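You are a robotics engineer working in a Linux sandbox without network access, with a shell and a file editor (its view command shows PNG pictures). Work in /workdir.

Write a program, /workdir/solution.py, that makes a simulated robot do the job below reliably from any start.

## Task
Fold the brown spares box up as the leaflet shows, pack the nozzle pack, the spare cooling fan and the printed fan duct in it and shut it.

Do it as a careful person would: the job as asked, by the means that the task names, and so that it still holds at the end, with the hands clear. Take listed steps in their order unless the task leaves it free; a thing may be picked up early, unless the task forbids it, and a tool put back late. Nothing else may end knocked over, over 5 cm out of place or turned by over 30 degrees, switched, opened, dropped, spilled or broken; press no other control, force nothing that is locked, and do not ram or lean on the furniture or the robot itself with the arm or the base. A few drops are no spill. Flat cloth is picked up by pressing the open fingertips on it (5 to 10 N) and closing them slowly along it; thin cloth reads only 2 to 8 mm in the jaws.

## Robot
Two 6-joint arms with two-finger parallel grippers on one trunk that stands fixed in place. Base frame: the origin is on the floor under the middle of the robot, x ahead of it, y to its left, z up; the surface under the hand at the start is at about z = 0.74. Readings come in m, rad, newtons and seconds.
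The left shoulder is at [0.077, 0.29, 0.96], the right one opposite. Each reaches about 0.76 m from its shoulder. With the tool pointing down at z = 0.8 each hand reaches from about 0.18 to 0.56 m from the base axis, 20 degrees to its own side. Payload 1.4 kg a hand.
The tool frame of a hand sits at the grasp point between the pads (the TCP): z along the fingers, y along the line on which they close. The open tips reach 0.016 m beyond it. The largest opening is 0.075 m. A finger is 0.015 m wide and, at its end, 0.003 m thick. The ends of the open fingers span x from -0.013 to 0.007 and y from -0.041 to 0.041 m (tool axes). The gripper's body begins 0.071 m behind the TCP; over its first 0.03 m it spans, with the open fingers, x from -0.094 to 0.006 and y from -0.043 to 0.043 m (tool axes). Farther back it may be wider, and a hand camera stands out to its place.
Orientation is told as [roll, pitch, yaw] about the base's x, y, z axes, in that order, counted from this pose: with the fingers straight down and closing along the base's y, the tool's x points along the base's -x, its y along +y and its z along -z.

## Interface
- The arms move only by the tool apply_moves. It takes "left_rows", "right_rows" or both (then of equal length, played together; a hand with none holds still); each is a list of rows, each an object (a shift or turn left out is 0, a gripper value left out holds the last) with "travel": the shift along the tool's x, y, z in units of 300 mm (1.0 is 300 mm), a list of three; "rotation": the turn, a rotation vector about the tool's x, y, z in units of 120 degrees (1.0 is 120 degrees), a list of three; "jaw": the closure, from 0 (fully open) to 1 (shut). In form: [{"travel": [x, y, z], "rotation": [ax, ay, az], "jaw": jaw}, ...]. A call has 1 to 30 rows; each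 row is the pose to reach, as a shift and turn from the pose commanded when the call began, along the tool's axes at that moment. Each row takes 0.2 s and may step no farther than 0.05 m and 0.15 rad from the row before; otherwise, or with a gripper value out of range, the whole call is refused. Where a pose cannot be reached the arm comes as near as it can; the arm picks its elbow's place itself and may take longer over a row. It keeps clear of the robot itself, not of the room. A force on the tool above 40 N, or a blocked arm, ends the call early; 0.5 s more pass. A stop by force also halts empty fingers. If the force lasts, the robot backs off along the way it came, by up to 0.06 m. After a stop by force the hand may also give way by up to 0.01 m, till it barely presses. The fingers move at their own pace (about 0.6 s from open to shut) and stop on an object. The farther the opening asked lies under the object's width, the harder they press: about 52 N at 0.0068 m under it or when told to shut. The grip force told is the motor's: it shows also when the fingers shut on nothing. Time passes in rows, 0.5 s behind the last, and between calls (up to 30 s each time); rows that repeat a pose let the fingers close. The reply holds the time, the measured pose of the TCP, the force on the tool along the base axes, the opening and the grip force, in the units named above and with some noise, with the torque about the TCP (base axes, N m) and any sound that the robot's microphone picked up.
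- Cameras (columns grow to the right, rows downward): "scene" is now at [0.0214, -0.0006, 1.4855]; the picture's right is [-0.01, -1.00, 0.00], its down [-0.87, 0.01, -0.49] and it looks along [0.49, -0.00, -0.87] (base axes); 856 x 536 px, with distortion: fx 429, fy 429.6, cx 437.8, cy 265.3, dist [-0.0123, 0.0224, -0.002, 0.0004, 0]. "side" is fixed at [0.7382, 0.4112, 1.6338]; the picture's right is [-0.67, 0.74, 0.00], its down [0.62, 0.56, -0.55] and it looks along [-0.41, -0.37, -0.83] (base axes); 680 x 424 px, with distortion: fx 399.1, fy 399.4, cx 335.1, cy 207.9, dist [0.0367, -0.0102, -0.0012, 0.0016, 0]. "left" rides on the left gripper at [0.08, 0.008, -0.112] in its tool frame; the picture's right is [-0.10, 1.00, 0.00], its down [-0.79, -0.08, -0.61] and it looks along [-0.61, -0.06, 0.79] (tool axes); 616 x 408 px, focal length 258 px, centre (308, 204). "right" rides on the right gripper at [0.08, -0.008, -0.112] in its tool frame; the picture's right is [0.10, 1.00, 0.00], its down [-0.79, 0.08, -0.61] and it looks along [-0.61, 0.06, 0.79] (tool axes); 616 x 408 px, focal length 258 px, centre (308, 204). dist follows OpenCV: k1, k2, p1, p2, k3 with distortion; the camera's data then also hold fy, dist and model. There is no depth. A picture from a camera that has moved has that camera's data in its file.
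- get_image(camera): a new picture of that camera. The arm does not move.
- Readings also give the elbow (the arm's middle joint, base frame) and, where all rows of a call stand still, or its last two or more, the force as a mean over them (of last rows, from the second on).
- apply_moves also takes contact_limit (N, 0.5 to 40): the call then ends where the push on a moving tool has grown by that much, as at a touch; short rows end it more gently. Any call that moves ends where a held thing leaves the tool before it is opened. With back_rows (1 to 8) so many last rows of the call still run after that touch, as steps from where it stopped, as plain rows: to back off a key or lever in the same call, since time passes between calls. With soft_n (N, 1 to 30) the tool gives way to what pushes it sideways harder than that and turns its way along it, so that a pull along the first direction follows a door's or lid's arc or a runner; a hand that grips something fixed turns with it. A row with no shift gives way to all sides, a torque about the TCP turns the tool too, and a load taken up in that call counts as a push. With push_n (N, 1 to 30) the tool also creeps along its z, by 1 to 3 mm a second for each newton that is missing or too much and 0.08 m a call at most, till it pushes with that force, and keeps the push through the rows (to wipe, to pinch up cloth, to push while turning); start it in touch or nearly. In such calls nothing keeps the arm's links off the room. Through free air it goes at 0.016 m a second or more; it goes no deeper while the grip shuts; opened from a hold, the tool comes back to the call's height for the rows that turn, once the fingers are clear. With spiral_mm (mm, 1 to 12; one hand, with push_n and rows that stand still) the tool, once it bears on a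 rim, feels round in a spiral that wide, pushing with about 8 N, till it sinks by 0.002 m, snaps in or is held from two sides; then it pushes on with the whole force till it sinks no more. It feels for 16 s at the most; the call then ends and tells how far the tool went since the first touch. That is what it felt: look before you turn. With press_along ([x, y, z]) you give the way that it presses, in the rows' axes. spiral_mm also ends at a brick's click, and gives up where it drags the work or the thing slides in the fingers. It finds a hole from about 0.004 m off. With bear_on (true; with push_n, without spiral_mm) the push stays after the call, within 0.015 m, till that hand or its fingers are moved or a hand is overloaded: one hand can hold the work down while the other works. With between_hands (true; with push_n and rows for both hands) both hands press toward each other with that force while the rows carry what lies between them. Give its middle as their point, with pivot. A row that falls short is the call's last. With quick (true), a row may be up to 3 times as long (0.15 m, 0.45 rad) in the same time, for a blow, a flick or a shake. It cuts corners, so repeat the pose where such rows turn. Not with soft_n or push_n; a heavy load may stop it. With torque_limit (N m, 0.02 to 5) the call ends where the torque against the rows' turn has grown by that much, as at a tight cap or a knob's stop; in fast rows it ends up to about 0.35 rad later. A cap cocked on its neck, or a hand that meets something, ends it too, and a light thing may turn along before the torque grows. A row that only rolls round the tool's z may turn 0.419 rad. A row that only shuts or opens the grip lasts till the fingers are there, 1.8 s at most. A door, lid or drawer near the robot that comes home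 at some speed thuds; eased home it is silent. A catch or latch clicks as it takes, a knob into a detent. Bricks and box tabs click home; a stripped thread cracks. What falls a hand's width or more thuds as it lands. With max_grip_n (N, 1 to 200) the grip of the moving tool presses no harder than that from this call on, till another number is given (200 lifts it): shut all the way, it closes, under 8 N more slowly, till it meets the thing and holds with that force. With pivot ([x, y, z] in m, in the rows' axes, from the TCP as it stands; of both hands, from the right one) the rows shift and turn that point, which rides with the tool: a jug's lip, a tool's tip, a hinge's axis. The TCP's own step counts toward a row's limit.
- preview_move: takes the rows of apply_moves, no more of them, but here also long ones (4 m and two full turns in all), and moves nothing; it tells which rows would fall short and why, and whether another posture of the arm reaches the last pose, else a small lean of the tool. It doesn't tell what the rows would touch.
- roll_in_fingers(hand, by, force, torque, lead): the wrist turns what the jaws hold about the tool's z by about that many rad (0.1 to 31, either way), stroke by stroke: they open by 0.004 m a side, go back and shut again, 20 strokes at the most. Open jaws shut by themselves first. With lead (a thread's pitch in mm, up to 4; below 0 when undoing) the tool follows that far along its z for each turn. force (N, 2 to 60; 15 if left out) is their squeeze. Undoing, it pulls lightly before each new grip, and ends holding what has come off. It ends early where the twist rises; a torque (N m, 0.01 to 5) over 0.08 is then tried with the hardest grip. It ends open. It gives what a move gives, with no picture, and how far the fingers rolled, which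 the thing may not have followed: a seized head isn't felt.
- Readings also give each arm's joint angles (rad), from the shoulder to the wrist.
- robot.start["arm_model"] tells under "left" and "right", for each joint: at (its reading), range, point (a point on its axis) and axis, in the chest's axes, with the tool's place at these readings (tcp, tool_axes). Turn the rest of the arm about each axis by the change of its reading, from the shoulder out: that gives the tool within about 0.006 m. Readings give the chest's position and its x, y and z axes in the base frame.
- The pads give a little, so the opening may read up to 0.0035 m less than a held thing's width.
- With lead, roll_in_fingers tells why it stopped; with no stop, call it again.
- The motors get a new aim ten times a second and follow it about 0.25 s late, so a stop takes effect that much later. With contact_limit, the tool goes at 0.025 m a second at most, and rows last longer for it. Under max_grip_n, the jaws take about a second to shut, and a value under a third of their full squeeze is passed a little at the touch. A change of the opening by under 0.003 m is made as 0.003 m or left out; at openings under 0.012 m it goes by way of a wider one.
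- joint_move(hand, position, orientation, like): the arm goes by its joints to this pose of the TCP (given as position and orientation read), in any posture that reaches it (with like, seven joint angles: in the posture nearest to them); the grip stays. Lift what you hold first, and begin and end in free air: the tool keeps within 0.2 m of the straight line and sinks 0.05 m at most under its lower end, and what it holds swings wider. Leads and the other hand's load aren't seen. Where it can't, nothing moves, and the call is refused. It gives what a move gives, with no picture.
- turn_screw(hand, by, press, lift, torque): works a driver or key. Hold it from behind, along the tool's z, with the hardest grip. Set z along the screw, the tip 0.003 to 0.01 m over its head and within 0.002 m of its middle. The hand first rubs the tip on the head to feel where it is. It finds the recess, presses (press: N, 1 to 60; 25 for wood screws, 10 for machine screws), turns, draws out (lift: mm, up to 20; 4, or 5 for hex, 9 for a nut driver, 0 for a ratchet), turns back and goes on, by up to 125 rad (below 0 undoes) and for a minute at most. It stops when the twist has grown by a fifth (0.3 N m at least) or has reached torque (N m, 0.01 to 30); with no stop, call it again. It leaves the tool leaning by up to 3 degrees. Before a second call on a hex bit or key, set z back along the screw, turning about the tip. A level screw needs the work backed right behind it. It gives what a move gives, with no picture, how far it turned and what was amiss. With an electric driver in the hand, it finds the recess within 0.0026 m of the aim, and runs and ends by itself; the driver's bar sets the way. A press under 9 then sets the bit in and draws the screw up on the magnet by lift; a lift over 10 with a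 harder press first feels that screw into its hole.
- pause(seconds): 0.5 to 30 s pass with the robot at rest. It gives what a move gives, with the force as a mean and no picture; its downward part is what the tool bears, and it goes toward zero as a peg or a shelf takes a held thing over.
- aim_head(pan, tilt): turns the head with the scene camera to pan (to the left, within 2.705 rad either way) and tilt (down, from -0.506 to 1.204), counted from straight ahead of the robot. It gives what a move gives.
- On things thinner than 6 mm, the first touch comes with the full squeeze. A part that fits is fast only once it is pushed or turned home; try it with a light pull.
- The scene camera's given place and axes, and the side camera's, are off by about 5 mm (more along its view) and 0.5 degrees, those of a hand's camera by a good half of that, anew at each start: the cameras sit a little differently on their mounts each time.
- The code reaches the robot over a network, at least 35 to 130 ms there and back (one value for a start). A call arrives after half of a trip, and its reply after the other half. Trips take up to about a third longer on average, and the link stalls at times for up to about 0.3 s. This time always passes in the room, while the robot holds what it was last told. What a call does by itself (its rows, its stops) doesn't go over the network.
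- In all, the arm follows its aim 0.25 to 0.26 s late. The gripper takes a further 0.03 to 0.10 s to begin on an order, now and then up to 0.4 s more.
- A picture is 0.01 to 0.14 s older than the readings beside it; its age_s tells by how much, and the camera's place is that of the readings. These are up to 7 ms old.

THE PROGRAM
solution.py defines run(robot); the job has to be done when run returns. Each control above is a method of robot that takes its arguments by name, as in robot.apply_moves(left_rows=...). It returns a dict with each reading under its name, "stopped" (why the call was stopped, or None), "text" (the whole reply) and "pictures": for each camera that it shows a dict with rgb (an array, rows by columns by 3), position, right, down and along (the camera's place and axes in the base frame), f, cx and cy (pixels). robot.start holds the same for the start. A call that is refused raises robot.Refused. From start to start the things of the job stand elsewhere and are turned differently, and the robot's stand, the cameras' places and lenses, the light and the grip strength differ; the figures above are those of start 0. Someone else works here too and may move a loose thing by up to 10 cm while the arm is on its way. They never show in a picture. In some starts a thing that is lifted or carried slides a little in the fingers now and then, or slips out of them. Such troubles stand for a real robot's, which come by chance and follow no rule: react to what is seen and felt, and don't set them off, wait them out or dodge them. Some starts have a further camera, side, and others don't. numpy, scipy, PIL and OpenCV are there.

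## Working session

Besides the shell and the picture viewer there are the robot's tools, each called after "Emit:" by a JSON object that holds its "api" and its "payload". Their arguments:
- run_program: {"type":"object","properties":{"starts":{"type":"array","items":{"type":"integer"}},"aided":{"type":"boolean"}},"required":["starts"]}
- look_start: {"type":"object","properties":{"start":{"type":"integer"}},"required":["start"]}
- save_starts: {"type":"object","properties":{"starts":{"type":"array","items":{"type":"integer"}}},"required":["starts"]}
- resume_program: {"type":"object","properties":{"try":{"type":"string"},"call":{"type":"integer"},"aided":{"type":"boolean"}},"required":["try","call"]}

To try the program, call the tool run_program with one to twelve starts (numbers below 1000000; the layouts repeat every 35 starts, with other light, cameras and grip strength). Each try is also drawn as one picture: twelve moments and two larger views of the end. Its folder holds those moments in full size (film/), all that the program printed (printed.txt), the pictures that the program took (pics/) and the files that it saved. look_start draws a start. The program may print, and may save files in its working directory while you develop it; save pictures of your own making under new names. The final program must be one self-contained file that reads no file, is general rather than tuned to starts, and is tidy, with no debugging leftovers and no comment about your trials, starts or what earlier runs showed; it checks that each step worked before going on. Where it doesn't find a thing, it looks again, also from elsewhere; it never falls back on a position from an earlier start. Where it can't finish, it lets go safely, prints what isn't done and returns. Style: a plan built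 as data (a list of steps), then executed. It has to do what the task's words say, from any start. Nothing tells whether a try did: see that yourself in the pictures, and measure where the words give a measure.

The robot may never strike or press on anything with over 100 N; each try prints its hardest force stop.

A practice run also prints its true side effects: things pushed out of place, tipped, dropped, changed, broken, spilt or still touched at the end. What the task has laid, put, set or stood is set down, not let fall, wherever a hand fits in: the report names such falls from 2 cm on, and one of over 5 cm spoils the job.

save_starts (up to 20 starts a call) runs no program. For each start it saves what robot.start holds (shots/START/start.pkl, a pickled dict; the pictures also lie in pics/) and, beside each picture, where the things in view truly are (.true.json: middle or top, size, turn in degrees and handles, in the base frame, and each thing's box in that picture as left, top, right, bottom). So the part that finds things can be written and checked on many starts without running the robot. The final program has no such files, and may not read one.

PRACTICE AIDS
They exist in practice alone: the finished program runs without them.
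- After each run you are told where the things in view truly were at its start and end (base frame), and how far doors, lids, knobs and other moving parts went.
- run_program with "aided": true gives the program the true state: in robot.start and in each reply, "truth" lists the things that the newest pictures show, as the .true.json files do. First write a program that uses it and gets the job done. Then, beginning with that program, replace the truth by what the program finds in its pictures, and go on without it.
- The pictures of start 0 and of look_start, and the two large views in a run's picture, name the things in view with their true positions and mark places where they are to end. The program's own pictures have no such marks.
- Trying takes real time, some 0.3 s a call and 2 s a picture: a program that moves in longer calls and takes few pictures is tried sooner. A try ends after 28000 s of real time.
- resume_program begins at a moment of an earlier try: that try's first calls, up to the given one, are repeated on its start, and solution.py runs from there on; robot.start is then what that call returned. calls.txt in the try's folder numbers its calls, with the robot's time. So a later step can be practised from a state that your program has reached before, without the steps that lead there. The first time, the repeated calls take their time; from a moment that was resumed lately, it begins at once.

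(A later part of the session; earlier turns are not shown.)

```bash
cd /workdir && ./sm.py 093 | cut -c1-260 | grep -A12 -E "start(108|109|87|111)" | head -70; cat src/50_rig.py
```

```text
#### 093_start108
  0@6 1@19 2@24 3@50 4@57 5@58 6@71 7@104 8@112 9@136 10@143 11@158
148: !! SETBACK the right arm finds no free way route < go_to_posture < go < pin < bend_ear < fold_ear
159: !! SETBACK the right arm finds no free way route < go_to_posture < go < pin < bend_ear < fold_ear
170: !! SETBACK the right arm finds no free way route < go_to_posture < go < pin < bend_ear < fold_ear
181: !! SETBACK the right arm finds no free way route < go_to_posture < go < pin < bend_ear < fold_ear
192: !! SETBACK the right arm finds no free way route < go_to_posture < go < pin < bend_ear < fold_ear
203: !! SETBACK the right arm finds no free way route < go_to_posture < go < pin < bend_ear < fold_ear
205: EXC RuntimeError('too many setbacks') setback_log:2547 < carry_out:2431 < steps:2552 < <lambda>:2555
#### 093_start109
  0@6 1@19 2@24 3@48 4@56 5@57 6@69 7@77 8@102 9@126 10@133 11@149
141: !! SETBACK the right arm finds no free way route < go_to_posture < go < pin < bend_ear < fold_ear
152: !! SETBACK the right arm finds no free way route < go_to_posture < go < pin < bend_ear < fold_ear
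163: !! SETBACK the right arm finds no free way route < go_to_posture < go < pin < bend_ear < fold_ear
174: !! SETBACK the right arm finds no free way route < go_to_posture < go < pin < bend_ear < fold_ear
185: !! SETBACK the right arm finds no free way route < go_to_posture < go < pin < bend_ear < fold_ear
196: !! SETBACK the right arm finds no free way route < go_to_posture < go < pin < bend_ear < fold_ear
198: EXC RuntimeError('too many setbacks') setback_log:2547 < carry_out:2431 < steps:2552 < <lambda>:2555
#### 093_start110
  0@6 1@19 2@24 3@40 4@47 5@48 6@59 7@91 8@91 9@107 10@107 11@123 12@140 13@156 14@173 15@181 16@205 17@212 18@267 19@283 20@308 21@357 22@373 23@392 24@393 25@405 26@419 27@431 28@478
365: ALL DONE
#### 093_start111
  0@6 1@19 2@24 3@48 4@55 5@56 6@68 7@76 8@100 9@116 10@123 11@140
132: !! SETBACK the right arm finds no free way route < go_to_posture < go < park < bend_ear < fold_ear
  12@169 13@186 14@202 15@210 16@234 17@241 18@288 19@304 20@336 21@360 22@375 23@396 24@397 25@410 26@422
341: !! SETBACK the fingers have missed the nozzle pack take_spare < carry < pack
  27@450 28@499
384: ALL DONE
#### 093_start125
  0@6 1@19 2@24 3@48 4@55 5@56 6@67 7@102 8@102 9@118 10@118 11@134 12@152 13@168 14@186 15@194 16@210 17@217 18@280 19@296 20@320 21@352 22@367 23@385 24@386 25@402 26@415 27@437 28@482
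369: ALL DONE
#### 093_start128
  0@6 1@19 2@24 3@49 4@57 5@58 6@70 7@78 8@111 9@127 10@134 11@150 12@167 13@183 14@200 15@208 16@232 17@239 18@296 19@312 20@336 21@360 22@375 23@395 24@396 25@408 26@421 27@442 28@489
371: ALL DONE
--
#### 093_start87
  0@6 1@19 2@24 3@48 4@55 5@56 6@68 7@101 8@101 9@117 10@117 11@133
121: !! SETBACK a move fell short play < swing < go_to_posture < go < pin < bend_ear < fold_ear
125: !! SETBACK a move fell short play < swing < go_to_posture < go < park < let_go < recover
142: !! SETBACK the right arm finds no free way route < go_to_posture < go < park < bend_ear < fold_ear
  12@199 13@215 14@232 15@240 16@256 17@264
242: !! SETBACK the tabs are not in their slots lock_roll
  18@400 19@416 20@450 21@474 22@489 23@509 24@510 25@522 26@535 27@548 28@594
423: ALL DONE
# ---------------------------------------------------------------- moving

class Pose:
    """A pose of the tool, told by the tip of one finger (-1, 1) or the middle between the tips (0)."""

    def __init__(self, tip, R, gap=OPEN, finger=0, force=(0, 0, 0), torque=(0, 0, 0)):
        self.tip, self.R, self.gap, self.finger = np.array(tip, float), R, gap, finger
        self.force, self.torque = np.array(force, float), np.array(torque, float)

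    @property
    def point(self):
        return np.array([0.001, self.finger * max(self.gap, 0) / 2, REACH])

    @property
    def p(self):
        return self.tip - self.R @ self.point

    def changed(self, shift=(0, 0, 0), **changes):
        return Pose(**{**vars(self), "tip": self.tip + shift, **changes})

    def by(self, finger):
        """The same pose, told by another finger."""
        return self.changed(self.R[:, 1] * (finger - self.finger) * self.gap / 2, finger=finger)

    def toward(self, other, share):
        start = vars(self.by(other.finger))
        blend = {key: start[key] + (value - start[key]) * share for key, value in vars(other).items() if key != "R"}
        return Pose(R=self.R @ turn(rotvec(self.R.T @ other.R) * share), **blend)


def tool_axes(fingers, camera=None, closing=None):
    """Tool axes from the fingers' direction and roughly where the camera sits or the jaws close."""
    z = unit(fingers)
    y = unit(np.cross(z, camera)) if closing is None else unit(closing - z * (z @ closing))
    return np.column_stack([np.cross(y, z), y, z])


DOWN = tool_axes(-Z, camera=-X)


class Rig:
    """The robot, moved by joint paths and by true poses."""

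    def __init__(self, robot):
        self.robot = robot
        self.arms = {hand: Arm(hand, robot.start) for hand in HANDS}
        self.belief, self.room = Belief(self.arms), Room(self.arms)
        self.goal = {hand: self.here(hand) for hand in HANDS}
        self.gains = {name: white_balance(picture) for name, picture in robot.start["pictures"].items()}
        self.heard = ""

    @property
    def box(self):
        return self.belief.box

    def here(self, hand):
        arm = self.arms[hand]
        p, R = arm.pose()
        return Pose(p + R @ (0.001, 0, REACH), R, arm.gap)

    def take(self, reply):
        for arm in self.arms.values():
            arm.read(reply)
        self.heard += " ".join(line for line in reply["text"].splitlines() if line.startswith("heard"))
        return reply

    def play(self, paths, **options):
        """Run through joint paths {hand: [(readings, gap), ...]}, a row for each entry."""
        while any(paths.values()):
            paths = {hand: self.paced(hand, path) for hand, path in paths.items()}
            count = max(len(path) for path in paths.values())
            paths = {hand: path + path[-1:] * (count - len(path)) for hand, path in paths.items()}
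            resting = {hand: (arm.q, arm.told) for hand, arm in self.arms.items()
                       if all(norm(q - arm.wanted) < 0.003 for q, _ in paths.get(hand, ()))}
            rows = {hand + "_rows": self.arms[hand].rows(path[:30]) for hand, path in paths.items()}
            reply = self.take(self.robot.apply_moves(**rows, **options))
            short = re.search(r"\(row (\d+):.*short by", reply["text"])
            if reply["stopped"] and not short:
                for hand, arm in self.arms.items():
                    arm.aim_at(*resting.get(hand, (arm.q, arm.told)))
                    arm.adrift, self.goal[hand] = True, self.here(hand)
                raise (Slipped if "left the tool" in reply["stopped"] else Setback)(reply["stopped"])
            if short:
                for hand in paths:
                    arm = self.arms[hand]
                    arm.wanted, arm.aim, arm.aim_pose = arm.aims[min(int(short[1]), len(arm.aims)) - 1]
                    arm.adrift, self.goal[hand] = True, self.here(hand)
                self.room.spacing += 0.004 * ("other arm" in reply["text"])
                raise Setback("a move fell short")
            paths = {hand: path[30:] for hand, path in paths.items()}

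    def paced(self, hand, path):
        """The path with rows put in wherever a step would be too long."""
        arm, out = self.arms[hand], []
        last, last_pose = arm.wanted, arm.chain(arm.wanted)
        for q, gap in path:
            p, R = arm.chain(q)[:2]
            count = int(max(norm(p - last_pose[0]) / 0.036, norm(rotvec(last_pose[1].T @ R)) / 0.11,
                            abs(q - last).max() / 0.14)) + 1
            out += [(last + (q - last) * k / count, gap) for k in range(1, count + 1)]
            last, last_pose = q, (p, R)
        return out

    def joint_path(self, hand, poses):
        arm, path = self.arms[hand], []
        q = arm.q
        for pose in poses:
            q, short = arm.solve(pose.p, pose.R, q)
            if short > 0.03:
                raise OutOfReach(f"the {hand} arm does not reach")
            aim = q + arm.straining(q, pose.tip, pose.force, pose.torque)
            path.append((np.clip(aim, arm.limits[0] + 0.01, arm.limits[1] - 0.01), pose.gap))
        return path

    def follow(self, step=0.008, squeeze=200, bite=0.0, **routes):
        """Take each hand through its poses in straight lines, by about step (m) a row.

        The jaws aim bite (m) under the poses' gap, and press with squeeze (N) at most.
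        """
        routes = {hand: [self.goal[hand]] + (r if isinstance(r, list) else [r]) for hand, r in routes.items()}
        legs = max(len(r) for r in routes.values())
        routes = {hand: r + r[-1:] * (legs - len(r)) for hand, r in routes.items()}
        dense = {hand: [] for hand in routes}
        for k in range(legs - 1):
            count = int(max(max(norm(a.p - b.p), 0.06 * norm(rotvec(a.R.T @ b.R)), abs(a.gap - b.gap) / 2,
                                norm(a.force - b.force) * step / 4) / step
                            for a, b in (r[k:k + 2] for r in routes.values()))) + 1
            for hand, r in routes.items():
                dense[hand] += [r[k].toward(r[k + 1], (j + 1) / count) for j in range(count)]
        paths = {hand: self.joint_path(hand, poses) for hand, poses in dense.items()}
        self.goal.update({hand: r[-1] for hand, r in routes.items()})
        self.play({hand: [(q, gap - bite) for q, gap in path] for hand, path in paths.items()}, max_grip_n=squeeze)

    def persist(self, hand, pose, step, rows=1):
        """Go to the pose even though what the fingers touch gives way meanwhile."""
        for _ in range(3):
            with suppress(Slipped):
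                return self.follow(step, **{hand: [pose] * rows})

    def insist(self, hand, pose, most, step=0.005, **grip):
        """Go to the pose against a resistance of up to `most` N; returns how far it is missed."""
        force = self.goal[hand].force
        for _ in range(4):
            self.follow(step, **grip, **{hand: pose.changed(force=force)})
            miss = pose.tip - self.here(hand).by(pose.finger).tip
            if norm(miss) < 0.002 or norm(force) > 0.99 * most:
                break
            force = force + 0.8 * self.arms[hand].stiffness(pose.tip) @ miss
            force *= min(1, most / norm(force))
        return miss

    def wait(self, seconds):
        self.take(self.robot.pause(seconds=seconds))

    def swing(self, hand, postures, gap):
        """Go by the joints through these postures."""
        path, last = [], self.arms[hand].wanted
        for q in postures:
            count = int(abs(q - last).max() / 0.1) + 1
            path += [(last + (q - last) * k / count, gap) for k in range(1, count + 1)]
            last = q
        self.play({hand: path})
        self.goal[hand] = self.here(hand)

    def posture(self, hand, pose, within=0.001):
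        """Readings that reach the pose, or None."""
        arm = self.arms[hand]
        bearing = np.arctan2(*(pose.p - arm.points[0])[1::-1])
        for seed in (arm.q, arm.facing(bearing)):
            q, short = arm.solve(pose.p, pose.R, seed)
            if short < within:
                return q
        return None

    def bears(self, hand, q, pose):
        """Whether the arm can be aimed as far beyond the posture as the pose's force needs."""
        arm = self.arms[hand]
        if not pose.force.any():
            return True
        strain = arm.straining(q, pose.tip, pose.force, pose.torque)
        room = block_distance(balls(arm, q + strain, pose.gap), *TRUNK) - RADII
        return abs(strain).max() < 0.44 and room.min() > 0.005

    def rehearse(self, hand, poses, touching=NAMES):
        """Postures for as many of the poses as the arm can go through, and its least margin up to each.

        The hand may touch the panels named in touching, and those that lie flat.
        """
        arm, q = self.arms[hand], self.posture(hand, poses[0])
        postures, margins, touching = [], [1.0], [*touching, *self.box.flat()]
        for pose in poses if q is not None else ():
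            before = q
            q, short = arm.solve(pose.p, pose.R, q)
            margin = min((q - arm.limits[0]).min(), (arm.limits[1] - q).min(), (q[2] - 0.15) / 2,
                         30 * self.room.clearance(hand, q, pose.gap),
                         0.06 + 20 * (self.box.distance(balls(arm, q, pose.gap), touching) - RADII).min())
            if short > 0.001 or abs(q - before).max() > 1.2 or margin < 0.06 or not self.bears(hand, q, pose):
                break
            postures.append(q)
            margins.append(min(margin, margins[-1]))
        return postures, margins[1:]

    def ease(self, hand, poses, touching=NAMES):
        """The least margin with which an arm goes through all these poses, 0 if it cannot."""
        postures, margins = self.rehearse(hand, poses, touching)
        return margins[-1] if len(postures) == len(poses) else 0.0

    def go(self, hand, pose):
        """Bring the hand to the pose through free air."""
        q = self.posture(hand, pose, 0.01)
        if q is None:
            raise OutOfReach(f"the {hand} arm does not reach")
        self.go_to_posture(hand, q, pose.gap)
        self.goal[hand] = pose

    def go_to_posture(self, hand, q, gap):
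        arm = self.arms[hand]
        way = self.room.route(hand, arm.wanted, q, max(gap, arm.gap), self.box)
        self.swing(hand, way, gap)
        if arm.adrift:
            p, R = arm.aim_pose
            angles = Rotation.from_matrix(R @ np.diag([-1.0, 1.0, -1.0])).as_euler("xyz")
            self.take(self.robot.joint_move(hand=hand, position=p.tolist(), orientation=angles.tolist(),
                                            like=np.insert(arm.aim, 2, 0).tolist()))
            arm.adrift = False

    def look(self, name, guesses=(lambda: None,), suspects=(), share=0.45):
        """Take in a picture of the box; one that does not bear out where the box should be changes nothing."""
        camera, belief = self.picture(name), self.belief
        before = belief.snapshot()
        edges = belief.see_best(camera, name, guesses, self.room.hides)
        if name in HANDS:
            edges = belief.mend(belief.reseat(edges, name, self.room.hides), name, self.room.hides, suspects)
        fits = edges.fits()
        seen_log(self,name,before,edges,fits)
        if fits.sum() < max(25, share * len(fits)):
            belief.go_back(before)
            raise Setback("the box is not as it was thought to be")
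        return camera

    def gauge(self, hand, name, low, high):
        """Look how far a crease stands, which should be somewhere from low to high."""
        angles = np.linspace(high, low, int((high - low) / 18) + 2)
        self.look(hand, [partial(self.belief.expect, 8, **{name: angle}) for angle in angles], [name])
        return self.box[name]

    def picture(self, name):
        camera = Camera(self.robot.get_image(camera=name)["pictures"][name], self.gains[name])
        if name in HANDS:
            arm = self.arms[name]
            R = camera.R @ arm.eye_axes.T
            p, _, points, axes = arm.chain(arm.q)
            crept = np.r_[camera.p - R @ arm.eye - arm.told[0], rotvec(R @ arm.told[1].T)]
            arm.q = arm.q + np.linalg.lstsq(arm.jacobian(p, points, axes), crept, rcond=0.02)[0]
            arm.told = camera.p - R @ arm.eye, R
            self.belief.fade_play(name)
        self.belief.set_camera(camera, name)
        camera.mark_robot(self.room.hides)
        return camera
```

```bash
cd /workdir && sed -n 1,260p src/60_fold.py
```

```text
# ---------------------------------------------------------------- folding

SETTING = 10          # seconds for which a crease is held bent


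def rest_angle(peak):
    """Where a crease springs back to after it was held at this angle."""
    return max(0.0, 0.61 * peak - 2.3)


def peak_for(rest):
    return (rest + 2.3) / 0.61


def pinch_course(length, start, inset, most_lean, peak):
    """Panel angle, lean of the hand and gap (degrees, mm) while a panel is pinched up.

    One fingertip presses on the card inset mm inside the crease. The other finger takes the panel's edge, and
    the hand leans over so that the edge need not slide on it until the panel is steep enough to do so.
    """
    def edge(angle):
        return np.array([inset + length * cos(angle) + 1.4 * sin(angle), length * sin(angle) - 1.4 * cos(angle) - 1.4])

    course, height = [], max(edge(start)[1], 0)
    for angle in np.arange(start, peak + 2, 2.0):
        corner = edge(angle)
        lean = np.degrees(np.arctan2(corner[1], corner[0]) - np.arcsin(min(1, height / norm(corner))))
        if lean > most_lean and angle - most_lean < 42:
            break
        lean = min(max([lean, min(angle - 55, 30)] + [row[1] for row in course[-1:]]), most_lean)
        closing = np.array([cos(lean), sin(lean)])
        if corner @ closing < 4:
            break
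        across = (inset * sin(angle) + 1.4 + 1.4 * cos(angle)) / sin(angle - lean) if angle > 90 + lean else np.inf
        course.append((angle, lean, across if angle > 90 + lean else corner @ closing))
    return course


def held(box, name, spot, heading, flip, gap=0.0):
    """The hand with a panel between its pads: tips at spot, fingers toward heading (mm and degrees, lying flat)."""
    axes = box.turns[INDEX[name]]
    R = tool_axes(axes @ (cos(heading), sin(heading), 0), closing=flip * axes[:, 2])
    return Pose(box.at(*spot, 0, on=name) + 0.006 * R[:, 0], R, gap)


class Folder(Surveyor):
    """Folds single creases."""

    def __init__(self, robot):
        super().__init__(robot)
        self.lane = None      # how far inside the table's edge the box has to lie at least, and its best x and y
        self.tried = []       # pinches made; one that has to be made again is made in another way if it can be

    def plan_pinch(self, hand, name, length, start, insets, peak, places, leans):
        """The way of pinching that gets the panel farthest: inset, place along the crease, finger, pitch, lean."""
        ways, touching = [], moved_by(name)
        for inset, along, inner, pitch in product(insets, places, (1, -1), (0, -15, -30)):
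            pose = partial(self.pinch_pose, Crease(self.box, name, along), inset, inner, pitch)
            for lean in leans:
                course = pinch_course(length, start, inset, lean, peak)
                rows = course[:-1:8] + course[-1:]
                wide = pose((0, rows[0][1], rows[0][2] + 12), 22, 0.3 * (start < 9))
                ease = self.ease(hand, [wide] + [pose(row, 22) for row in rows], touching)
                if ease:
                    score = min(course[-1][0], peak) + 40 * min(ease, 0.3) - abs(pitch) / 5 - abs(along) / 20
                    score -= 15 * self.tried.count((name, round(start / 15), inner, pitch))
                    ways.append((score - abs(inset - insets[0]) / 3, inset, along, inner, pitch, lean))
                    break
        if not ways:
            raise OutOfReach(f"the {hand} arm does not reach the {name}")
        return max(ways)[1:]

    @staticmethod
    def pinch_pose(crease, inset, inner, pitch, row, press=0.0, share=0.0, brace=0.0):
        """The hand presses (N), with a share of that on the outer finger, and braces inward so as not to slip."""
        angle, lean, gap = row
        force = -press * (crease.up + np.interp(angle, (80, 120), (0, brace)) * crease.out)
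        return Pose(crease.at(-inset, 0, 1.4), crease.astride(90 + lean, inner, pitch), min(gap / 1000, OPEN), inner,
                    force, np.cross(crease.way(lean) * share * gap / 1000, force))

    def pinch(self, hand, name, length, peak, insets, places=(0,), steepest=60):
        """One stroke that bends a panel up from card that lies on the table; returns the angle reached."""
        start = max(0.0, self.box[name])
        leans = [lean for lean in (60, 50, 45, 40, 35, 30, 25, 20) if lean <= min(steepest, 45 if start < 9 else 60)]
        inset, along, inner, pitch, lean = self.plan_pinch(hand, name, length, start, insets, peak, places, leans)
        course = pinch_course(length, start, inset, lean, peak)
        brace = min(0.3, 0.1 * sum(way[0] == name and way[1] > 4 for way in self.tried))
        self.tried.append((name, round(start / 15), inner, pitch))
        log('  pinch',name,f'start {start:.0f} inset {inset:.0f} b{brace:.1f}',along,inner,pitch,lean,np.round(course[-1]))

        def pose(row, *load):
            return self.pinch_pose(crease, inset, inner, pitch, row, *load, brace=brace)

        def extent(box):
            alike = [panel for panel in moved_by(name) if abs(AXIS[INDEX[panel]] @ AXIS[INDEX[name]]) > 0.5]
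            corners = np.vstack([box.corners(panel) for panel in alike])
            return ((corners - crease.origin) @ np.column_stack([crease.out, crease.up])).max(0) * 1000

        crease = Crease(self.box, name, along)
        width, height = extent(self.box)
        wide = (*course[0][:2], max(course[0][2], inset + width) + 12)
        aside = crease.out * max(0, wide[2] - 75) / 1000
        over = crease.up * (height + 22) / 1000 + aside
        self.go(hand, pose(wide).changed(over))
        self.look(hand)
        crease = Crease(self.box, name, along)
        flat = 0.2 * (start < 9)
        self.belief.unsettle(name)
        self.follow(0.005, **{hand: [pose(wide).changed(over), pose(wide).changed(0.005 * crease.up + aside),
                                     pose(wide).changed(0.003 * crease.up), pose(wide).changed(-0.001 * crease.up),
                                     pose(wide, 22, 1.5 * flat)]})
        self.follow(0.002, 10, 0.006, **{hand: [pose(course[0], 22, flat)] * 3})
        trace('bite',self,hand)
        rest, lean = rest_angle(course[-1][0]), course[-1][1]
        width, height = extent(self.box.folded(**{name: rest}))
        loose = (rest, 0.4 * lean, min(74, inset + max(width, 0) + 14))
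        away = pose(loose).changed(crease.up * (max(height, length) + 15) / 1000)
        try:
            self.follow(0.006, 10, 0.005, **{hand: [pose(row, 22) for row in course[2:-1:3] + course[-1:]]})
            trace('bent',self,hand)
            self.wait(SETTING)
            eased = (0, lean, max(course[-1][2] + 6, 1000 * self.arms[hand].gap + 2))
            self.follow(**{hand: [pose(eased, 15), pose(loose, 12), pose(loose), away]})
        except Setback:
            eased = self.goal[hand].by(inner).changed(0.004 * crease.up, gap=OPEN)
            self.follow(**{hand: [eased, away.changed(0.01 * Z, gap=OPEN)]})
        trace('off',self,hand)
        self.belief.loosen(0.006, 2)
        if course[-1][0] > 130:
            self.belief.expect(10, **{ear: self.box[ear] for ear in moved_by(name)[1:]})
        return course[-1][0]

    def raise_panel(self, hand, name, length, rest, enough, inside=(3, 45), beyond=10, **options):
        """Pinch a panel up till it stays at an angle of enough or more, aiming at rest."""
        for _ in range(8):
            start = max(0.0, self.box[name])
            if start >= enough:
                return
            beyond += 6 * (start > enough - 12)
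            inset = inside[0] if start < 9 else np.clip(63 - length * cos(start), *inside)
            insets = [inset] + [inset - less for less in (8, 16) if inset - less > inside[0]]
            peak = peak_for(rest) + beyond if rest < 92 or start > 50 else 105
            peak = self.pinch(hand, name, length, peak, insets, **options)
            self.gauge(hand, name, min(start, 60), max(start, rest_angle(peak - 0.8 * beyond)))
        if self.box[name] < enough:
            raise Setback(f"the {name} does not stay up")

    def grip_card(self, hand, wide, shut):
        """Move in on a panel with the fingers apart and shut them on its faces."""
        self.follow(0.005, **{hand: [wide.changed(-0.03 * wide.R[:, 2]), wide]})
        self.follow(0.004, **{hand: [shut] * 3})
        trace('grip %.1f' % (self.arms[hand].gap*1e3),self,hand)
        if not 0.0007 < self.arms[hand].gap < 0.005:
            raise Setback("the fingers have missed the card")

    def plan_ear(self, hand, name, peak, holds):
        """The grip on an ear's faces that turns it farthest, its angles and the arm's postures."""
        sx, sy = np.sign(PIVOT[INDEX[name], :2])
        ways, start = [], self.box[name]
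        for pitch, flip in product((0, 12, -12, 24, -24), (1, -1)):
            grip = (sx * 117, sy * 106), 90 + 90 * sx + pitch, flip
            for first in (start, start + 12, start + 24):
                angles = np.linspace(first, peak, int((peak - first) / 8) + 2)
                poses = [held(self.box.folded(**{name: a}), name, *grip, CARD) for a in angles]
                postures, margins = self.rehearse(hand, poses, moved_by(name))
                if len(postures) > 2:
                    room = min(self.plan_pin(OTHER[hand], *holds, postures[::3])[0], 0.3)
                    angles = angles[:len(postures)]
                    score = angles[-1] + 20 * min(margins[-1], 0.3) - (first - start) / 4 - abs(pitch) / 5
                    ways.append((score + 30 * room + 1000 * min(room, 0), -len(ways), grip, angles, postures))
                    break
        if not ways:
            raise OutOfReach(f"the {hand} arm does not reach the {name}")
        return max(ways)[2:]

    def bend_ear(self, hand, name, peak):
        """Grip an ear by its faces and turn it inward while the other hand holds the box; returns the angle reached."""
        side, sx = "side" + name[-1], np.sign(PIVOT[INDEX[name], 0])
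        holds = [(-sx * 55, -92, 1.4), (-sx * 72, -100, 1.4)], (-35, -45, -20)
        grip, angles, postures = self.plan_ear(hand, name, peak, holds)
        log('  bend',name,fm(np.hstack(grip)),np.round(angles[[0,-1]]))

        def pose(angle, gap=0.0, back=0.0, upright=True):
            there = held(self.box.folded(**{name: angle, side: 88 if upright else self.box[side]}), name, *grip, gap)
            return there.changed(-back * there.R[:, 2], force=-2 * Z * (upright and not gap))

        wide = 0.024 + (angles[0] - self.box[name]) / 900
        self.go(hand, pose(angles[0], wide, 0.035, False))
        self.pin(OTHER[hand], holds[0], 10, holds[1], postures[::3])
        self.look(hand)
        self.belief.unsettle(name)
        self.grip_card(hand, pose(angles[0], wide, upright=False), pose(angles[0], upright=False))
        self.follow(**{hand: [pose(angle) for angle in angles]})
        trace('bent',self,'lr')
        self.wait(SETTING)
        rest = max(rest_angle(angles[-1]), angles[0])
        self.follow(**{hand: [pose(angle) for angle in np.linspace(angles[-1], rest, 6)]})
        self.follow(**{hand: [pose(rest, 0.024)] * 3 + [pose(rest, 0.024, 0.035)]})
        self.unpin(OTHER[hand])
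        self.park(OTHER[hand])
        trace('off',self,hand)
        self.belief.loosen(0.005, 2, 3)
        return angles[-1]

    def fold_ear(self, hand, name):
        for _ in range(4):
            start = self.box[name]
            if start > 82:
                return
            peak = self.bend_ear(hand, name, peak_for(92))
            self.gauge(hand, name, start, max(start, rest_angle(peak)))
        if self.box[name] <= 82:
            raise Setback(f"the {name} does not stay in")

    def box_course(self):
        """The box on its way to lying square in its lane, within easy reach and clear of board and leaflet."""
        box, (inside, x, y) = self.box, self.lane
        middle = box.at(*BLANK_MIDDLE)
        rim = np.einsum("nij,nj->ni", box.turns[EDGE_PANEL], EDGE_POINT) + box.shifts[EDGE_PANEL]
        rim = (rim[::4] - middle) @ box.R
        xs, ys = self.table_edge + np.arange(inside, 0.3, 0.01), np.arange(0.08, 0.42, 0.01)
        grid, course = np.array(list(product(xs, ys, [middle[2]]))), []
        handy = np.array([x, y + BLANK_MIDDLE[1] / 1000, middle[2]])
        for yaw in np.linspace(box.yaw, 0, int(abs(box.yaw) / 10) + 2)[1:]:
            R = about(Z, yaw)
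            room = [block_distance(grid[:, None] + rim @ R.T, *self.room.blocks[name]) for name in ("board", "leaflet")]
            cost = norm((grid - handy) * (2, 1, 0)) + 30 * np.maximum(0.025 - np.min(room, (0, 2)), 0)
            course.append(Box(grid[cost.argmin()] - R @ BLANK_MIDDLE / 1000, R, box.angles))
        return course

    def sliding(self, course, name, along, pitch, flip):
        """The poses of a hand that has a side between its pads and takes the box along the course."""
        sx = AWAY[INDEX[name], 0]
        return [held(box, name, (sx * 119, along), 90 + 90 * sx + pitch, flip) for box in [self.box] + course]

    def plan_slide(self, hand, course):
        """The grip on a raised side that gets farthest along the course, and through how many poses it gets."""
        def worth(way):
            postures, margins = self.rehearse(hand, self.sliding(course, *way)) if self.box[way[0]] > 25 else ((), ())
            return len(postures) + min(margins[-1], 0.4) - abs(way[2]) / 300 - abs(way[1]) / 600 if postures else 0

        way = max(product(("sideL", "sideR"), (0, 25, -25), (0, 20, -20, 35, -35), (1, -1)), key=worth)
        return way, int(worth(way) + 0.2)

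    def slide_box(self, hand, course):
        """Grip a raised side and take the box along as much of the course as the arm can; returns whether it could."""
        way, count = self.plan_slide(hand, course)
        log('  slide',way,count,len(course),fm(course[-1].p,1e3))
        if count < 2:
            return False

        def opened(pose, back):
            return pose.changed(-back * pose.R[:, 2], gap=0.03)

        self.go(hand, opened(self.sliding(course, *way)[0], 0.04))
        self.look(hand)
        stroke = self.sliding(course, *way)[:count]
        self.grip_card(hand, opened(stroke[0], 0), stroke[0])
        self.follow(0.006, **{hand: [pose.changed(force=-Z) for pose in stroke[1:]]})
        trace('slid',self,hand)
```

```bash
cd /workdir && cat src/45_room.py; sed -n 260,400p src/60_fold.py; ./lg.sh 093_start108 132 160 220; ./lg.sh 093_start111 122 140 220; ./lg.sh 093_start87 108 145 220
```

```text
# ---------------------------------------------------------------- keeping clear

def hand_balls():
    """Balls that fill the hand: centre with the jaws shut, side that it opens to, radius."""
    rows = []
    for depth in (0.0015, 0.007, 0.013, 0.020, 0.027, 0.035, 0.044, 0.054, 0.064, 0.074):
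        r = np.interp(depth, (0, 0.026, 0.046, 0.066), (0.003, 0.007, 0.015, 0.024)) / 2
        for x in np.linspace(0.007 - r, r - 0.005 - 0.93 * depth, 2 + int(depth / 0.016)):
            rows += [(x, side * r, REACH - depth, side, r) for side in (-1, 1)]
    rows += [(x, y, -0.087, 0, 0.017) for x in (-0.079, -0.056, -0.032, -0.009) for y in (-0.03, 0, 0.03)]
    rows += [(-0.044, 0, -0.115, 0, 0.033), (-0.044, 0, -0.15, 0, 0.033)]
    rows += [(0.08, 0, -0.112, 0, 0.022), (0.045, 0, -0.122, 0, 0.012), (0.015, 0, -0.122, 0, 0.012)]
    rows = np.array(rows)
    return rows[:, :3], rows[:, 3], rows[:, 4]


HAND_BALLS, HAND_SIDES, HAND_RADII = hand_balls()
RADII = np.r_[HAND_RADII, 0.036, 0.036, np.full(9, 0.045)]
FINGER_BALLS = np.r_[HAND_SIDES != 0, np.zeros(11, bool)]


def balls(arm, q, gap, told=False):
    """Centres of the balls that fill hand and arm, truly or by the robot's own reckoning."""
    p, R, at, axes = arm.chain(q) if told else arm.true_chain(q)
    hand = (HAND_BALLS + np.outer(HAND_SIDES, Y) * gap / 2) @ R.T + p
    return np.vstack([hand, at[4], at[4] + 0.025 * axes[4], np.linspace(at[3], at[2], 6),
                      np.linspace(at[2], at[1], 5)[1:4]])


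def block_distance(points, middle, axes, half):
    beyond = abs((points - middle) @ axes) - half
    return norm(np.maximum(beyond, 0)) + np.minimum(beyond.max(-1), 0)


TRUNK = np.array([-0.037, 0, 0.437]), np.eye(3), np.array([0.2, 0.42, 0.437])
LEAFLET_SIZE, LEAFLET_LEAN = np.array([0.006, 0.42, 0.297]), 30


def leaflet_block(x, y, yaw):
    """The leaflet, from the middle of its foot."""
    axes = about(Z, yaw) @ about(Y, LEAFLET_LEAN)
    return np.array([x, y, TABLE]) + axes[:, 2] * LEAFLET_SIZE[2] / 2, axes, LEAFLET_SIZE / 2


class Room:
    """What the arms have to keep clear of."""

    def __init__(self, arms):
        self.arms, self.blocks = arms, {"trunk": TRUNK}
        self.dice = np.random.default_rng(0)
        self.laden = None      # the hand that holds a spare
        self.spacing = 0.012   # room that the robot wants between its arms

    def apart(self, hand, q, gap, others, strain=0.0):
        """Least room to the other arm in these (readings, gap); the robot's own check goes by where an arm is aimed."""
        arm, other, rooms = self.arms[hand], self.arms[OTHER[hand]], []
        for told, aim, wanted in ((False, q, 0.015), (True, q + strain, self.spacing)):
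            points = balls(arm, aim, gap, told)[:, None]
            rooms += [(norm(points - balls(other, *state, told)) - RADII - RADII[:, None]).min() - wanted
                      for state in others]
        return min(rooms)

    def clearance(self, hand, q, gap, box=None):
        """Least room round the arm; without a box, the fingers may touch the table."""
        points = balls(self.arms[hand], q, gap)
        room = points[:, 2] - TABLE + (FINGER_BALLS if box is None else 0)
        for block in self.blocks.values():
            room = np.minimum(room, block_distance(points, *block))
        if box is not None:
            room = np.minimum(room, box.distance(points))
        return (room - RADII).min()

    def route(self, hand, first, last, gap, box, margin=0.025):
        """Postures that lead from first to last through free air."""
        arm, other = self.arms[hand], self.arms[OTHER[hand]]

        def room_at(q):
            return min(self.clearance(hand, q, gap, box), self.apart(hand, q, gap, [(other.q, other.gap)]))

        def free(a, b):
            for share in self.dice.permutation(np.linspace(0, 1, int(abs(b - a).max() / 0.03) + 2)):
                q = a + (b - a) * share
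                wanted = min(margin, *(room + 0.03 * abs(q - end).max() for room, end in zip(ends, (first, last))))
                if room_at(q) < wanted:
                    return False
            return True

        def raised(q, lift):
            p, R = arm.true_chain(q)[:2]
            return arm.solve(p + lift, R, q, 0.15)[0]

        ends = [room_at(q) - 0.002 for q in (first, last)]
        if free(first, last):
            return [last]
        for attempt in range(60):
            lifts = Z * (0.04 + 0.02 * min(attempt, 6)) + self.dice.normal(size=(2, 3)) * 0.05 * (attempt > 4)
            a, b = raised(first, lifts[0]), raised(last, lifts[1])
            middle = raised((a + b) / 2, Z * 0.05 + self.dice.normal(size=3) * 0.06) if attempt > 15 else (a + b) / 2
            if free(first, a) and free(b, last) and free(a, middle) and free(middle, b):
                return [a, middle, b, last]
        raise Setback(f"the {hand} arm finds no free way")

    def hides(self, eye, points):
        """Which points an arm hides from the eye."""
        hidden = np.zeros(len(points), bool)
        length = norm(points - eye)
        rays = (points - eye) / length[:, None]
        for hand, arm in self.arms.items():
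            centres = np.vstack([balls(arm, arm.q, arm.gap), arm.pose()[0]]) - eye
            radii = np.r_[RADII, arm.gap / 2 * (hand == self.laden)]
            ahead = rays @ centres.T
            inside = norm(centres) ** 2 - ahead ** 2 < (1.2 * radii + 0.004 * (radii > 0)) ** 2
            hidden |= (inside & (ahead > radii) & (ahead < length[:, None]) & (norm(centres) > 1.6 * radii)
                       & (norm(centres) > 0.045)).any(1)
        return hidden


        trace('slid',self,hand)
        self.follow(**{hand: [opened(stroke[-1], 0)] * 3 + [opened(stroke[-1], 0.04)]})
        self.belief.place(*course[count - 2].p[:2], course[count - 2].yaw, 0.008, 4)
        self.look(hand)
        trace('off',self,hand)
        return True

    def raise_handle(self, hand):
        """Raise a side, or raise it farther, for the hand to slide the box by."""
        handy = self.arms[hand].points[0] + 0.38 * X
        for name in sorted(("sideL", "sideR"), key=lambda s: norm(Crease(self.box, s).origin - handy) - self.box[s]):
            start = self.box[name]
            with suppress(OutOfReach):
                self.raise_panel(hand, name, 49.2, 89, 60 if start < 50 else 80, beyond=6, places=(0, 25, -25))
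            if self.box[name] > max(40, start):
                return
        raise Setback(f"the {hand} arm gets no hold on either side")

    def lay_box(self, hand, *lane):
        self.lane = lane
        for _ in range(8):
            course = self.box_course()
            if abs(self.box.yaw) < 5 and (abs(course[-1].p - self.box.p) < (0.012, 0.03, 1)).all():
                return
            if not self.slide_box(hand, course):
                self.raise_handle(hand)
        raise Setback("the box does not slide into place")

    def pin_pose(self, spot, yaw, lean, pitch):
        return Pose(self.box.at(*spot), self.box.R @ about(X, -lean) @ about(Z, yaw) @ about(Y, pitch) @ DOWN, 0.0)

    def plan_pin(self, hand, spots, leans, others=(), boxes=()):
        """The worth and the way of holding the box down on one of these spots (mm).

        The hand leans toward the lid by one of leans. It stays clear of the other arm in the postures others,
        and of the box as it will be in boxes.
        """
        arm, others = self.arms[hand], [(q, 0.04) for q in others]

        def worth(way):
            there = self.pin_pose(*way).changed(0.003 * Z)
            postures, margins = self.rehearse(hand, [there], ())
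            if not postures:
                return -2
            q, (_, yaw, lean, pitch) = postures[0], way
            points, strain = balls(arm, q, 0.0), arm.straining(q, there.tip, -10 * Z, np.zeros(3))
            aloof = norm(points - there.tip) > 0.02
            room = min([self.room.clearance(hand, q, 0.0), self.room.apart(hand, q, 0.0, others, strain)]
                       + [(box.distance(points) - RADII)[aloof].min() + 0.01 for box in boxes])
            awkward = abs(pitch) + abs(lean - leans[0]) + abs(yaw) / 5
            return min(margins[0], 0.3) + 20 * min(room, 0.02) - awkward / 300

        return max((worth(way), way) for way in product(spots, range(-135, 181, 45), leans, (0, -15, -30, 15)))

    def pin(self, hand, spots, push, leans, others=(), boxes=()):
        """Hold the box down with the shut fingertips."""
        worth, way = self.plan_pin(hand, spots, leans, [*others, self.arms[OTHER[hand]].q], boxes)
        log('  pin',way,round(worth,2))
        if worth < -0.05:
            raise OutOfReach(f"the {hand} hand finds no place to hold the box down")
        aside = 0.0
        for _ in range(4):
            self.go(hand, self.pin_pose(*way).changed(0.04 * Z))
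            self.look(hand, share=0.3)
            there = self.pin_pose(*way).changed(aside * self.box.R[:, 1])
            self.follow(0.005, **{hand: [there.changed(0.015 * Z), there.changed(-0.002 * Z),
                                         there.changed(force=-push * Z)]})
            trace('pinned',self,hand)
            here = self.here(hand).changed(gap=0.0)
            if here.tip[2] > there.tip[2] - 0.012:
                return
            aside -= 0.003 * np.sign((here.tip - there.tip) @ self.box.R[:, 1])
            self.goal[hand] = here
            self.follow(0.005, **{hand: here.changed(0.09 * Z)})
            self.belief.loosen(0.006, 2)
        raise Setback(f"the {hand} hand slips off the box")

    def unpin(self, hand):
        there = self.goal[hand].changed(force=(0, 0, 0))
        self.follow(0.005, **{hand: [there, there.changed(0.02 * Z), there.changed(0.03 * Z - 0.04 * there.R[:, 2])]})

    def staple(self, hand):
        """Push the front wall upright with one finger, roll its inner wall down with the other and squeeze them."""
        wall = min(self.box["front"], 60)

        def poses(finger, lean, pitch):
            crease, out = Crease(self.box, "front", -15), []
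            for w in (wall - 12, wall, 65, 77, 89):
                tilt, over = np.interp(w, (53, 89), (38, 28)), np.interp(w, (53, 89), (0.008, 0.012))
                tip = crease.at(55.6, w, -1.4) - over * crease.way(max(w, 90 - tilt))
                out.append(Pose(tip, crease.astride(90 - tilt, finger, pitch), 0.034, -finger))
            for top, inner, reach, tilt, gap, inward, down in ((0, 112, 29, 28, 0.035, 2, 2),
                                                               (0, 128, 33, (28 + lean) / 2, 0.034, 1, 5),
                                                               (20, 132, 36, lean, 0.023, 0, 7)):
                tip = self.box.folded(front=89, top=top, inner=inner).at(-15, -124.7 - reach, -1.4, on="inner")
                R = crease.astride(90 - tilt, finger, pitch)
                out.append(Pose(tip, R, gap, finger, self.box.R @ (0, inward, -down)))
            out.append(Pose(crease.at(18, 90, 3), R, 0.008, force=-4 * Z))
            return [out[0].changed(0.06 * crease.way(52))] + out

        way = max(product((1, -1), (0, 10, 20), (-45, -35)),
                  key=lambda w: min(self.ease(hand, poses(*w)), 0.3) - w[1] / 100)
        log('  staple',way,self.ease(hand, poses(*way)))
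        self.go(hand, poses(*way)[0].changed(gap=0.05))
        self.look(hand)
        stroke = poses(*way)
        self.belief.unsettle("front", "top", "inner")
        self.follow(**{hand: stroke[:2]})
        for pose in stroke[2:-4]:
            self.insist(hand, pose, 4, 0.003)
            trace('wall '+fm(self.box.R.T@self.goal[hand].force,1,1),self,hand)
        self.follow(0.002, **{hand: stroke[-4:-2]})
        trace('tuck',self,hand)
        self.wait(1)
        self.follow(0.002, **{hand: stroke[-2:]})
        trace('close',self,hand)
        self.follow(0.003, bite=0.009, **{hand: [stroke[-1]] * 3})
        self.wait(3)
        trace('squeeze',self,hand)
        self.unpin(OTHER[hand])
        loose = stroke[-1].changed(-0.004 * Z, gap=0.014, force=(0, 0, 0))
        self.follow(0.002, **{hand: [self.here(hand).changed(gap=0.014), loose]})
        trace('loose',self,hand)
        self.belief.expect(3, sideL=89, sideR=89, fearL=90, fearR=90)
        self.belief.expect(4, front=89, top=50, inner=121)

    def press_ridge(self, hand):
        """Press the top of the roll down with the slanted edge of the shut fingers."""
        other = self.arms[OTHER[hand]]

        def pose(along, heading, lean):
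            toward = self.box.R @ (cos(heading), sin(heading), 0)
            R = tool_axes(-Z * cos(lean) - toward * sin(lean), camera=-toward)
            return Pose(self.box.at(along, -63.5, 54), R, 0.0)

        def worth(way):
            postures, margins = self.rehearse(hand, [pose(*way)], ("front", "top", "inner", "fearL", "fearR"))
            if not postures:
                return -1
            strain = self.arms[hand].straining(postures[0], pose(*way).tip, -33 * Z, np.zeros(3))
            apart = self.room.apart(hand, postures[0], 0.0, [(other.q, other.gap)], strain)
152 bent l:-69,-39,27 e 4,-5,-2 F -2,-0,-1 g2/60 | r:72,-95,6 e 1,5,5 F -3,-2,12 g0/43 | box -0,2,0 y2 fearL=150 sideL=88
157 off l:-73,-65,57 e -5,-0,-3 F 1,0,-1 g24/0 | box -0,3,0 y2 fearL=89 sideL=86
 look 158 l 306/395 -1,3,1 [53/58] 
== mark 11 call 158 t=489
-- 12 fold an ear in @158
 bend fearR 117,-106,192,1 [ -6. 147.]
 pin (((-72.0), -100, 1.4), 135, -35, 15) 0.56
 look 163 r 235/334 2,1,-0 [23/41] 
164 pinned r:-71,-99,4 e 1,1,3 F 0,2,11 g0/46 | box 1,5,1 y1 
 look 165 l 206/316 -1,-1,-1 [98/102] 
167 grip 2.1 l:90,-110,30 e 1,2,-2 F 0,0,1 g2/60 | box 1,4,0 y1 fearR=-6
169 bent l:61,-34,32 e -2,-7,-1 F 3,-4,1 g2/60 | r:-82,-80,4 e -10,20,3 F -1,0,9 g0/46 | box 15,13,0 y-12 fearR=135 sideR=89 inner=52 front=-2
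175 off l:50,-69,70 e -0,-1,2 F -3,1,-0 g24/0 | box 17,10,0 y-11 fearR=76
 look 176 l 238/276 -2,1,-0 [72/72] 
 bend fearR 117,-106,180,1 [ 76. 155.]
 pin (((-72.0), -100, 1.4), 135, -45, 15) 0.53
!! SETBACK the right arm finds no free way route < go_to_posture < go < pin < bend_ear < fold_ear
177 at l:42,-74,65 e 0,3,-1 F -6,2,1 g24/0 | r:-8,-707,237 e 2,0,-2 F 1,1,0 g75/0 | box 1,4,0 y-0 
 box 0.96 422,217,740 -9
 look 184 l 474/522 0,-0,0 [61/62] 
 look 185 l 473/524 -0,-0,-0 [62/62] 
 bend fearR 117,-106,180,1 [ 76. 155.]
 pin (((-72.0), -100, 1.4), 135, -45, 15) 0.53
!! SETBACK the right arm finds no free way route < go_to_posture < go < pin < bend_ear < fold_ear
191 at l:42,-82,68 e -0,-5,2 F 7,-1,-0 g24/0 | r:-11,-708,237 e 1,-0,-2 F 2,-0,1 g75/0 | box -1,3,1 y0 
 look 140 l 253/348 -4,0,0 [72/73] 
== mark 11 call 140 t=415
-- 12 fold an ear in @140
 bend fearR 117,-106,180,1 [ -0. 155.]
 pin (((-72.0), -100, 1.4), 135, -35, 15) 0.56
 look 145 r 253/327 1,1,0 [43/48] 
146 pinned r:-73,-96,2 e -1,4,1 F 1,2,12 g0/40 | box 1,1,1 y1 
 look 147 l 280/429 -0,0,1 [99/104] 
149 grip 2.2 l:89,-113,28 e -1,-1,-2 F 4,-1,1 g2/51 | box 1,1,1 y1 
151 bent l:67,-23,29 e -1,1,-3 F -6,1,2 g2/51 | r:-71,-99,2 e 1,1,0 F 0,0,11 g0/39 | box 2,-0,1 y-0 fearR=154 sideR=88
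!! SETBACK the right arm finds no free way route < go_to_posture < go < park < bend_ear < fold_ear
155 at l:43,-64,66 e 1,-0,-1 F -1,-2,-1 g24/0 | r:-81,-119,65 e -2,-3,-3 F -4,-4,-0 g0/39 | box 2,-0,1 y-0 fearR=92 sideR=85
 box 0.75 409,210,740 0
 look 163 l 430/494 -3,1,0 [61/62] 
 look 164 l 426/495 -0,0,-0 [62/62] 
 pin (((55.0), -92, 1.4), 45, -45, 0) 0.45
 look 121 r 263/400 5,-2,-2 [12/57] 
122 pinned r:59,-91,12 e 4,1,11 F -7,-4,14 g0/41 | box -6,-4,1 y-1 inner=50
 look 123 l 120/185 -3,-1,-0 [41/42] 
125 grip 2.1 l:-88,-100,28 e 1,0,-1 F -1,0,1 g2/52 | box -8,-4,1 y-1 
127 bent l:-72,-37,29 e 1,-3,-1 F 1,-1,2 g2/52 | r:60,-92,12 e 6,0,11 F -2,-2,14 g0/40 | box -8,-4,1 y-1 fearL=154 sideL=87
132 off l:-61,-65,64 e 0,0,-1 F -0,0,-1 g24/0 | box -8,-2,1 y0 fearL=92 sideL=83
 look 133 l 349/397 -3,-1,-0 [69/74] 
== mark 11 call 133 t=408
-- 12 fold an ear in @133
 bend fearR 117,-106,180,-1 [-32. 54.]
 pin (((-72.0), -100, 1.4), 135, -35, 15) 0.53
 >> 136 right hand out of reach, approached as far as the arm can: row 18 (row 18: the arm would meet the other arm; short by 0.03 m and 0.0 rad)
!! SETBACK a move fell short play < swing < go_to_posture < go < pin < bend_ear < fold_ear
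136 at l:101,-96,67 e -0,-1,1 F -3,1,0 g24/0 | r:-90,-148,117 e 0,0,0 F -1,-2,1 g0/40 | box -12,-4,1 y0 
 >> 137 left hand out of reach, approached as far as the arm can: row 2 (row 2: the arm would meet the other arm; short by 0.006 m and 0.017 rad)
 >> 141 right hand out of reach, approached as far as the arm can: row 29 (row 29: joint 4 at its end (1 is at the shoulder); short by 0.008 m and 0.052 rad)
!! SETBACK a move fell short play < swing < go_to_posture < go < park < let_go < recover
141 at l:-112,275,238 e -2,1,-1 F 1,1,-1 g75/0 | r:-109,-672,255 e 0,0,0 F 1,0,-0 g74/0 | box -12,-4,1 y0 
 >> 143 right hand out of reach, approached as far as the arm can: row 1 (row 1: joint 4 at its end (1 is at the shoulder); short by 0.026 m and 0.07 rad)
 box 0.93 418,207,740 2
 look 149 l 434/498 1,-1,-1 [61/62] 
 look 150 l 431/498 -0,0,-0 [62/62] 
 bend fearR 117,-106,180,-1 [-32. 54.]
 pin (((-72.0), -100, 1.4), 135, -35, 15) 0.55
 look 159 r 282/367 -6,4,0 [35/41] 
160 pinned r:-69,-96,10 e 3,4,8 F -1,0,14 g0/0 | box -12,-0,1 y-0 
 look 161 l 157/202 0,-0,-1 [87/88] 
163 grip 2.1 l:103,-92,25 e 0,3,-6 F -3,1,0 g2/52 | box -12,-0,1 y0 
164 bent l:62,-84,24 e 2,2,-7 F 5,-4,1 g2/52 | r:-67,-98,9 e 5,2,8 F -0,-0,14 g0/0 | box -12,-0,1 y0 fearR=53 sideR=88
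!! SETBACK the right arm finds no free way route < go_to_posture < go < park < bend_ear < fold_ear
168 at l:72,-93,65 e 1,2,-1 F -1,0,-1 g23/0 | r:-80,-116,67 e -1,0,-1 F 3,6,-3 g0/0 | box -11,-0,1 y0 fearR=26
 box 0.93 419,211,740 2
 look 176 l 451/508 0,1,-0 [57/58] 
```

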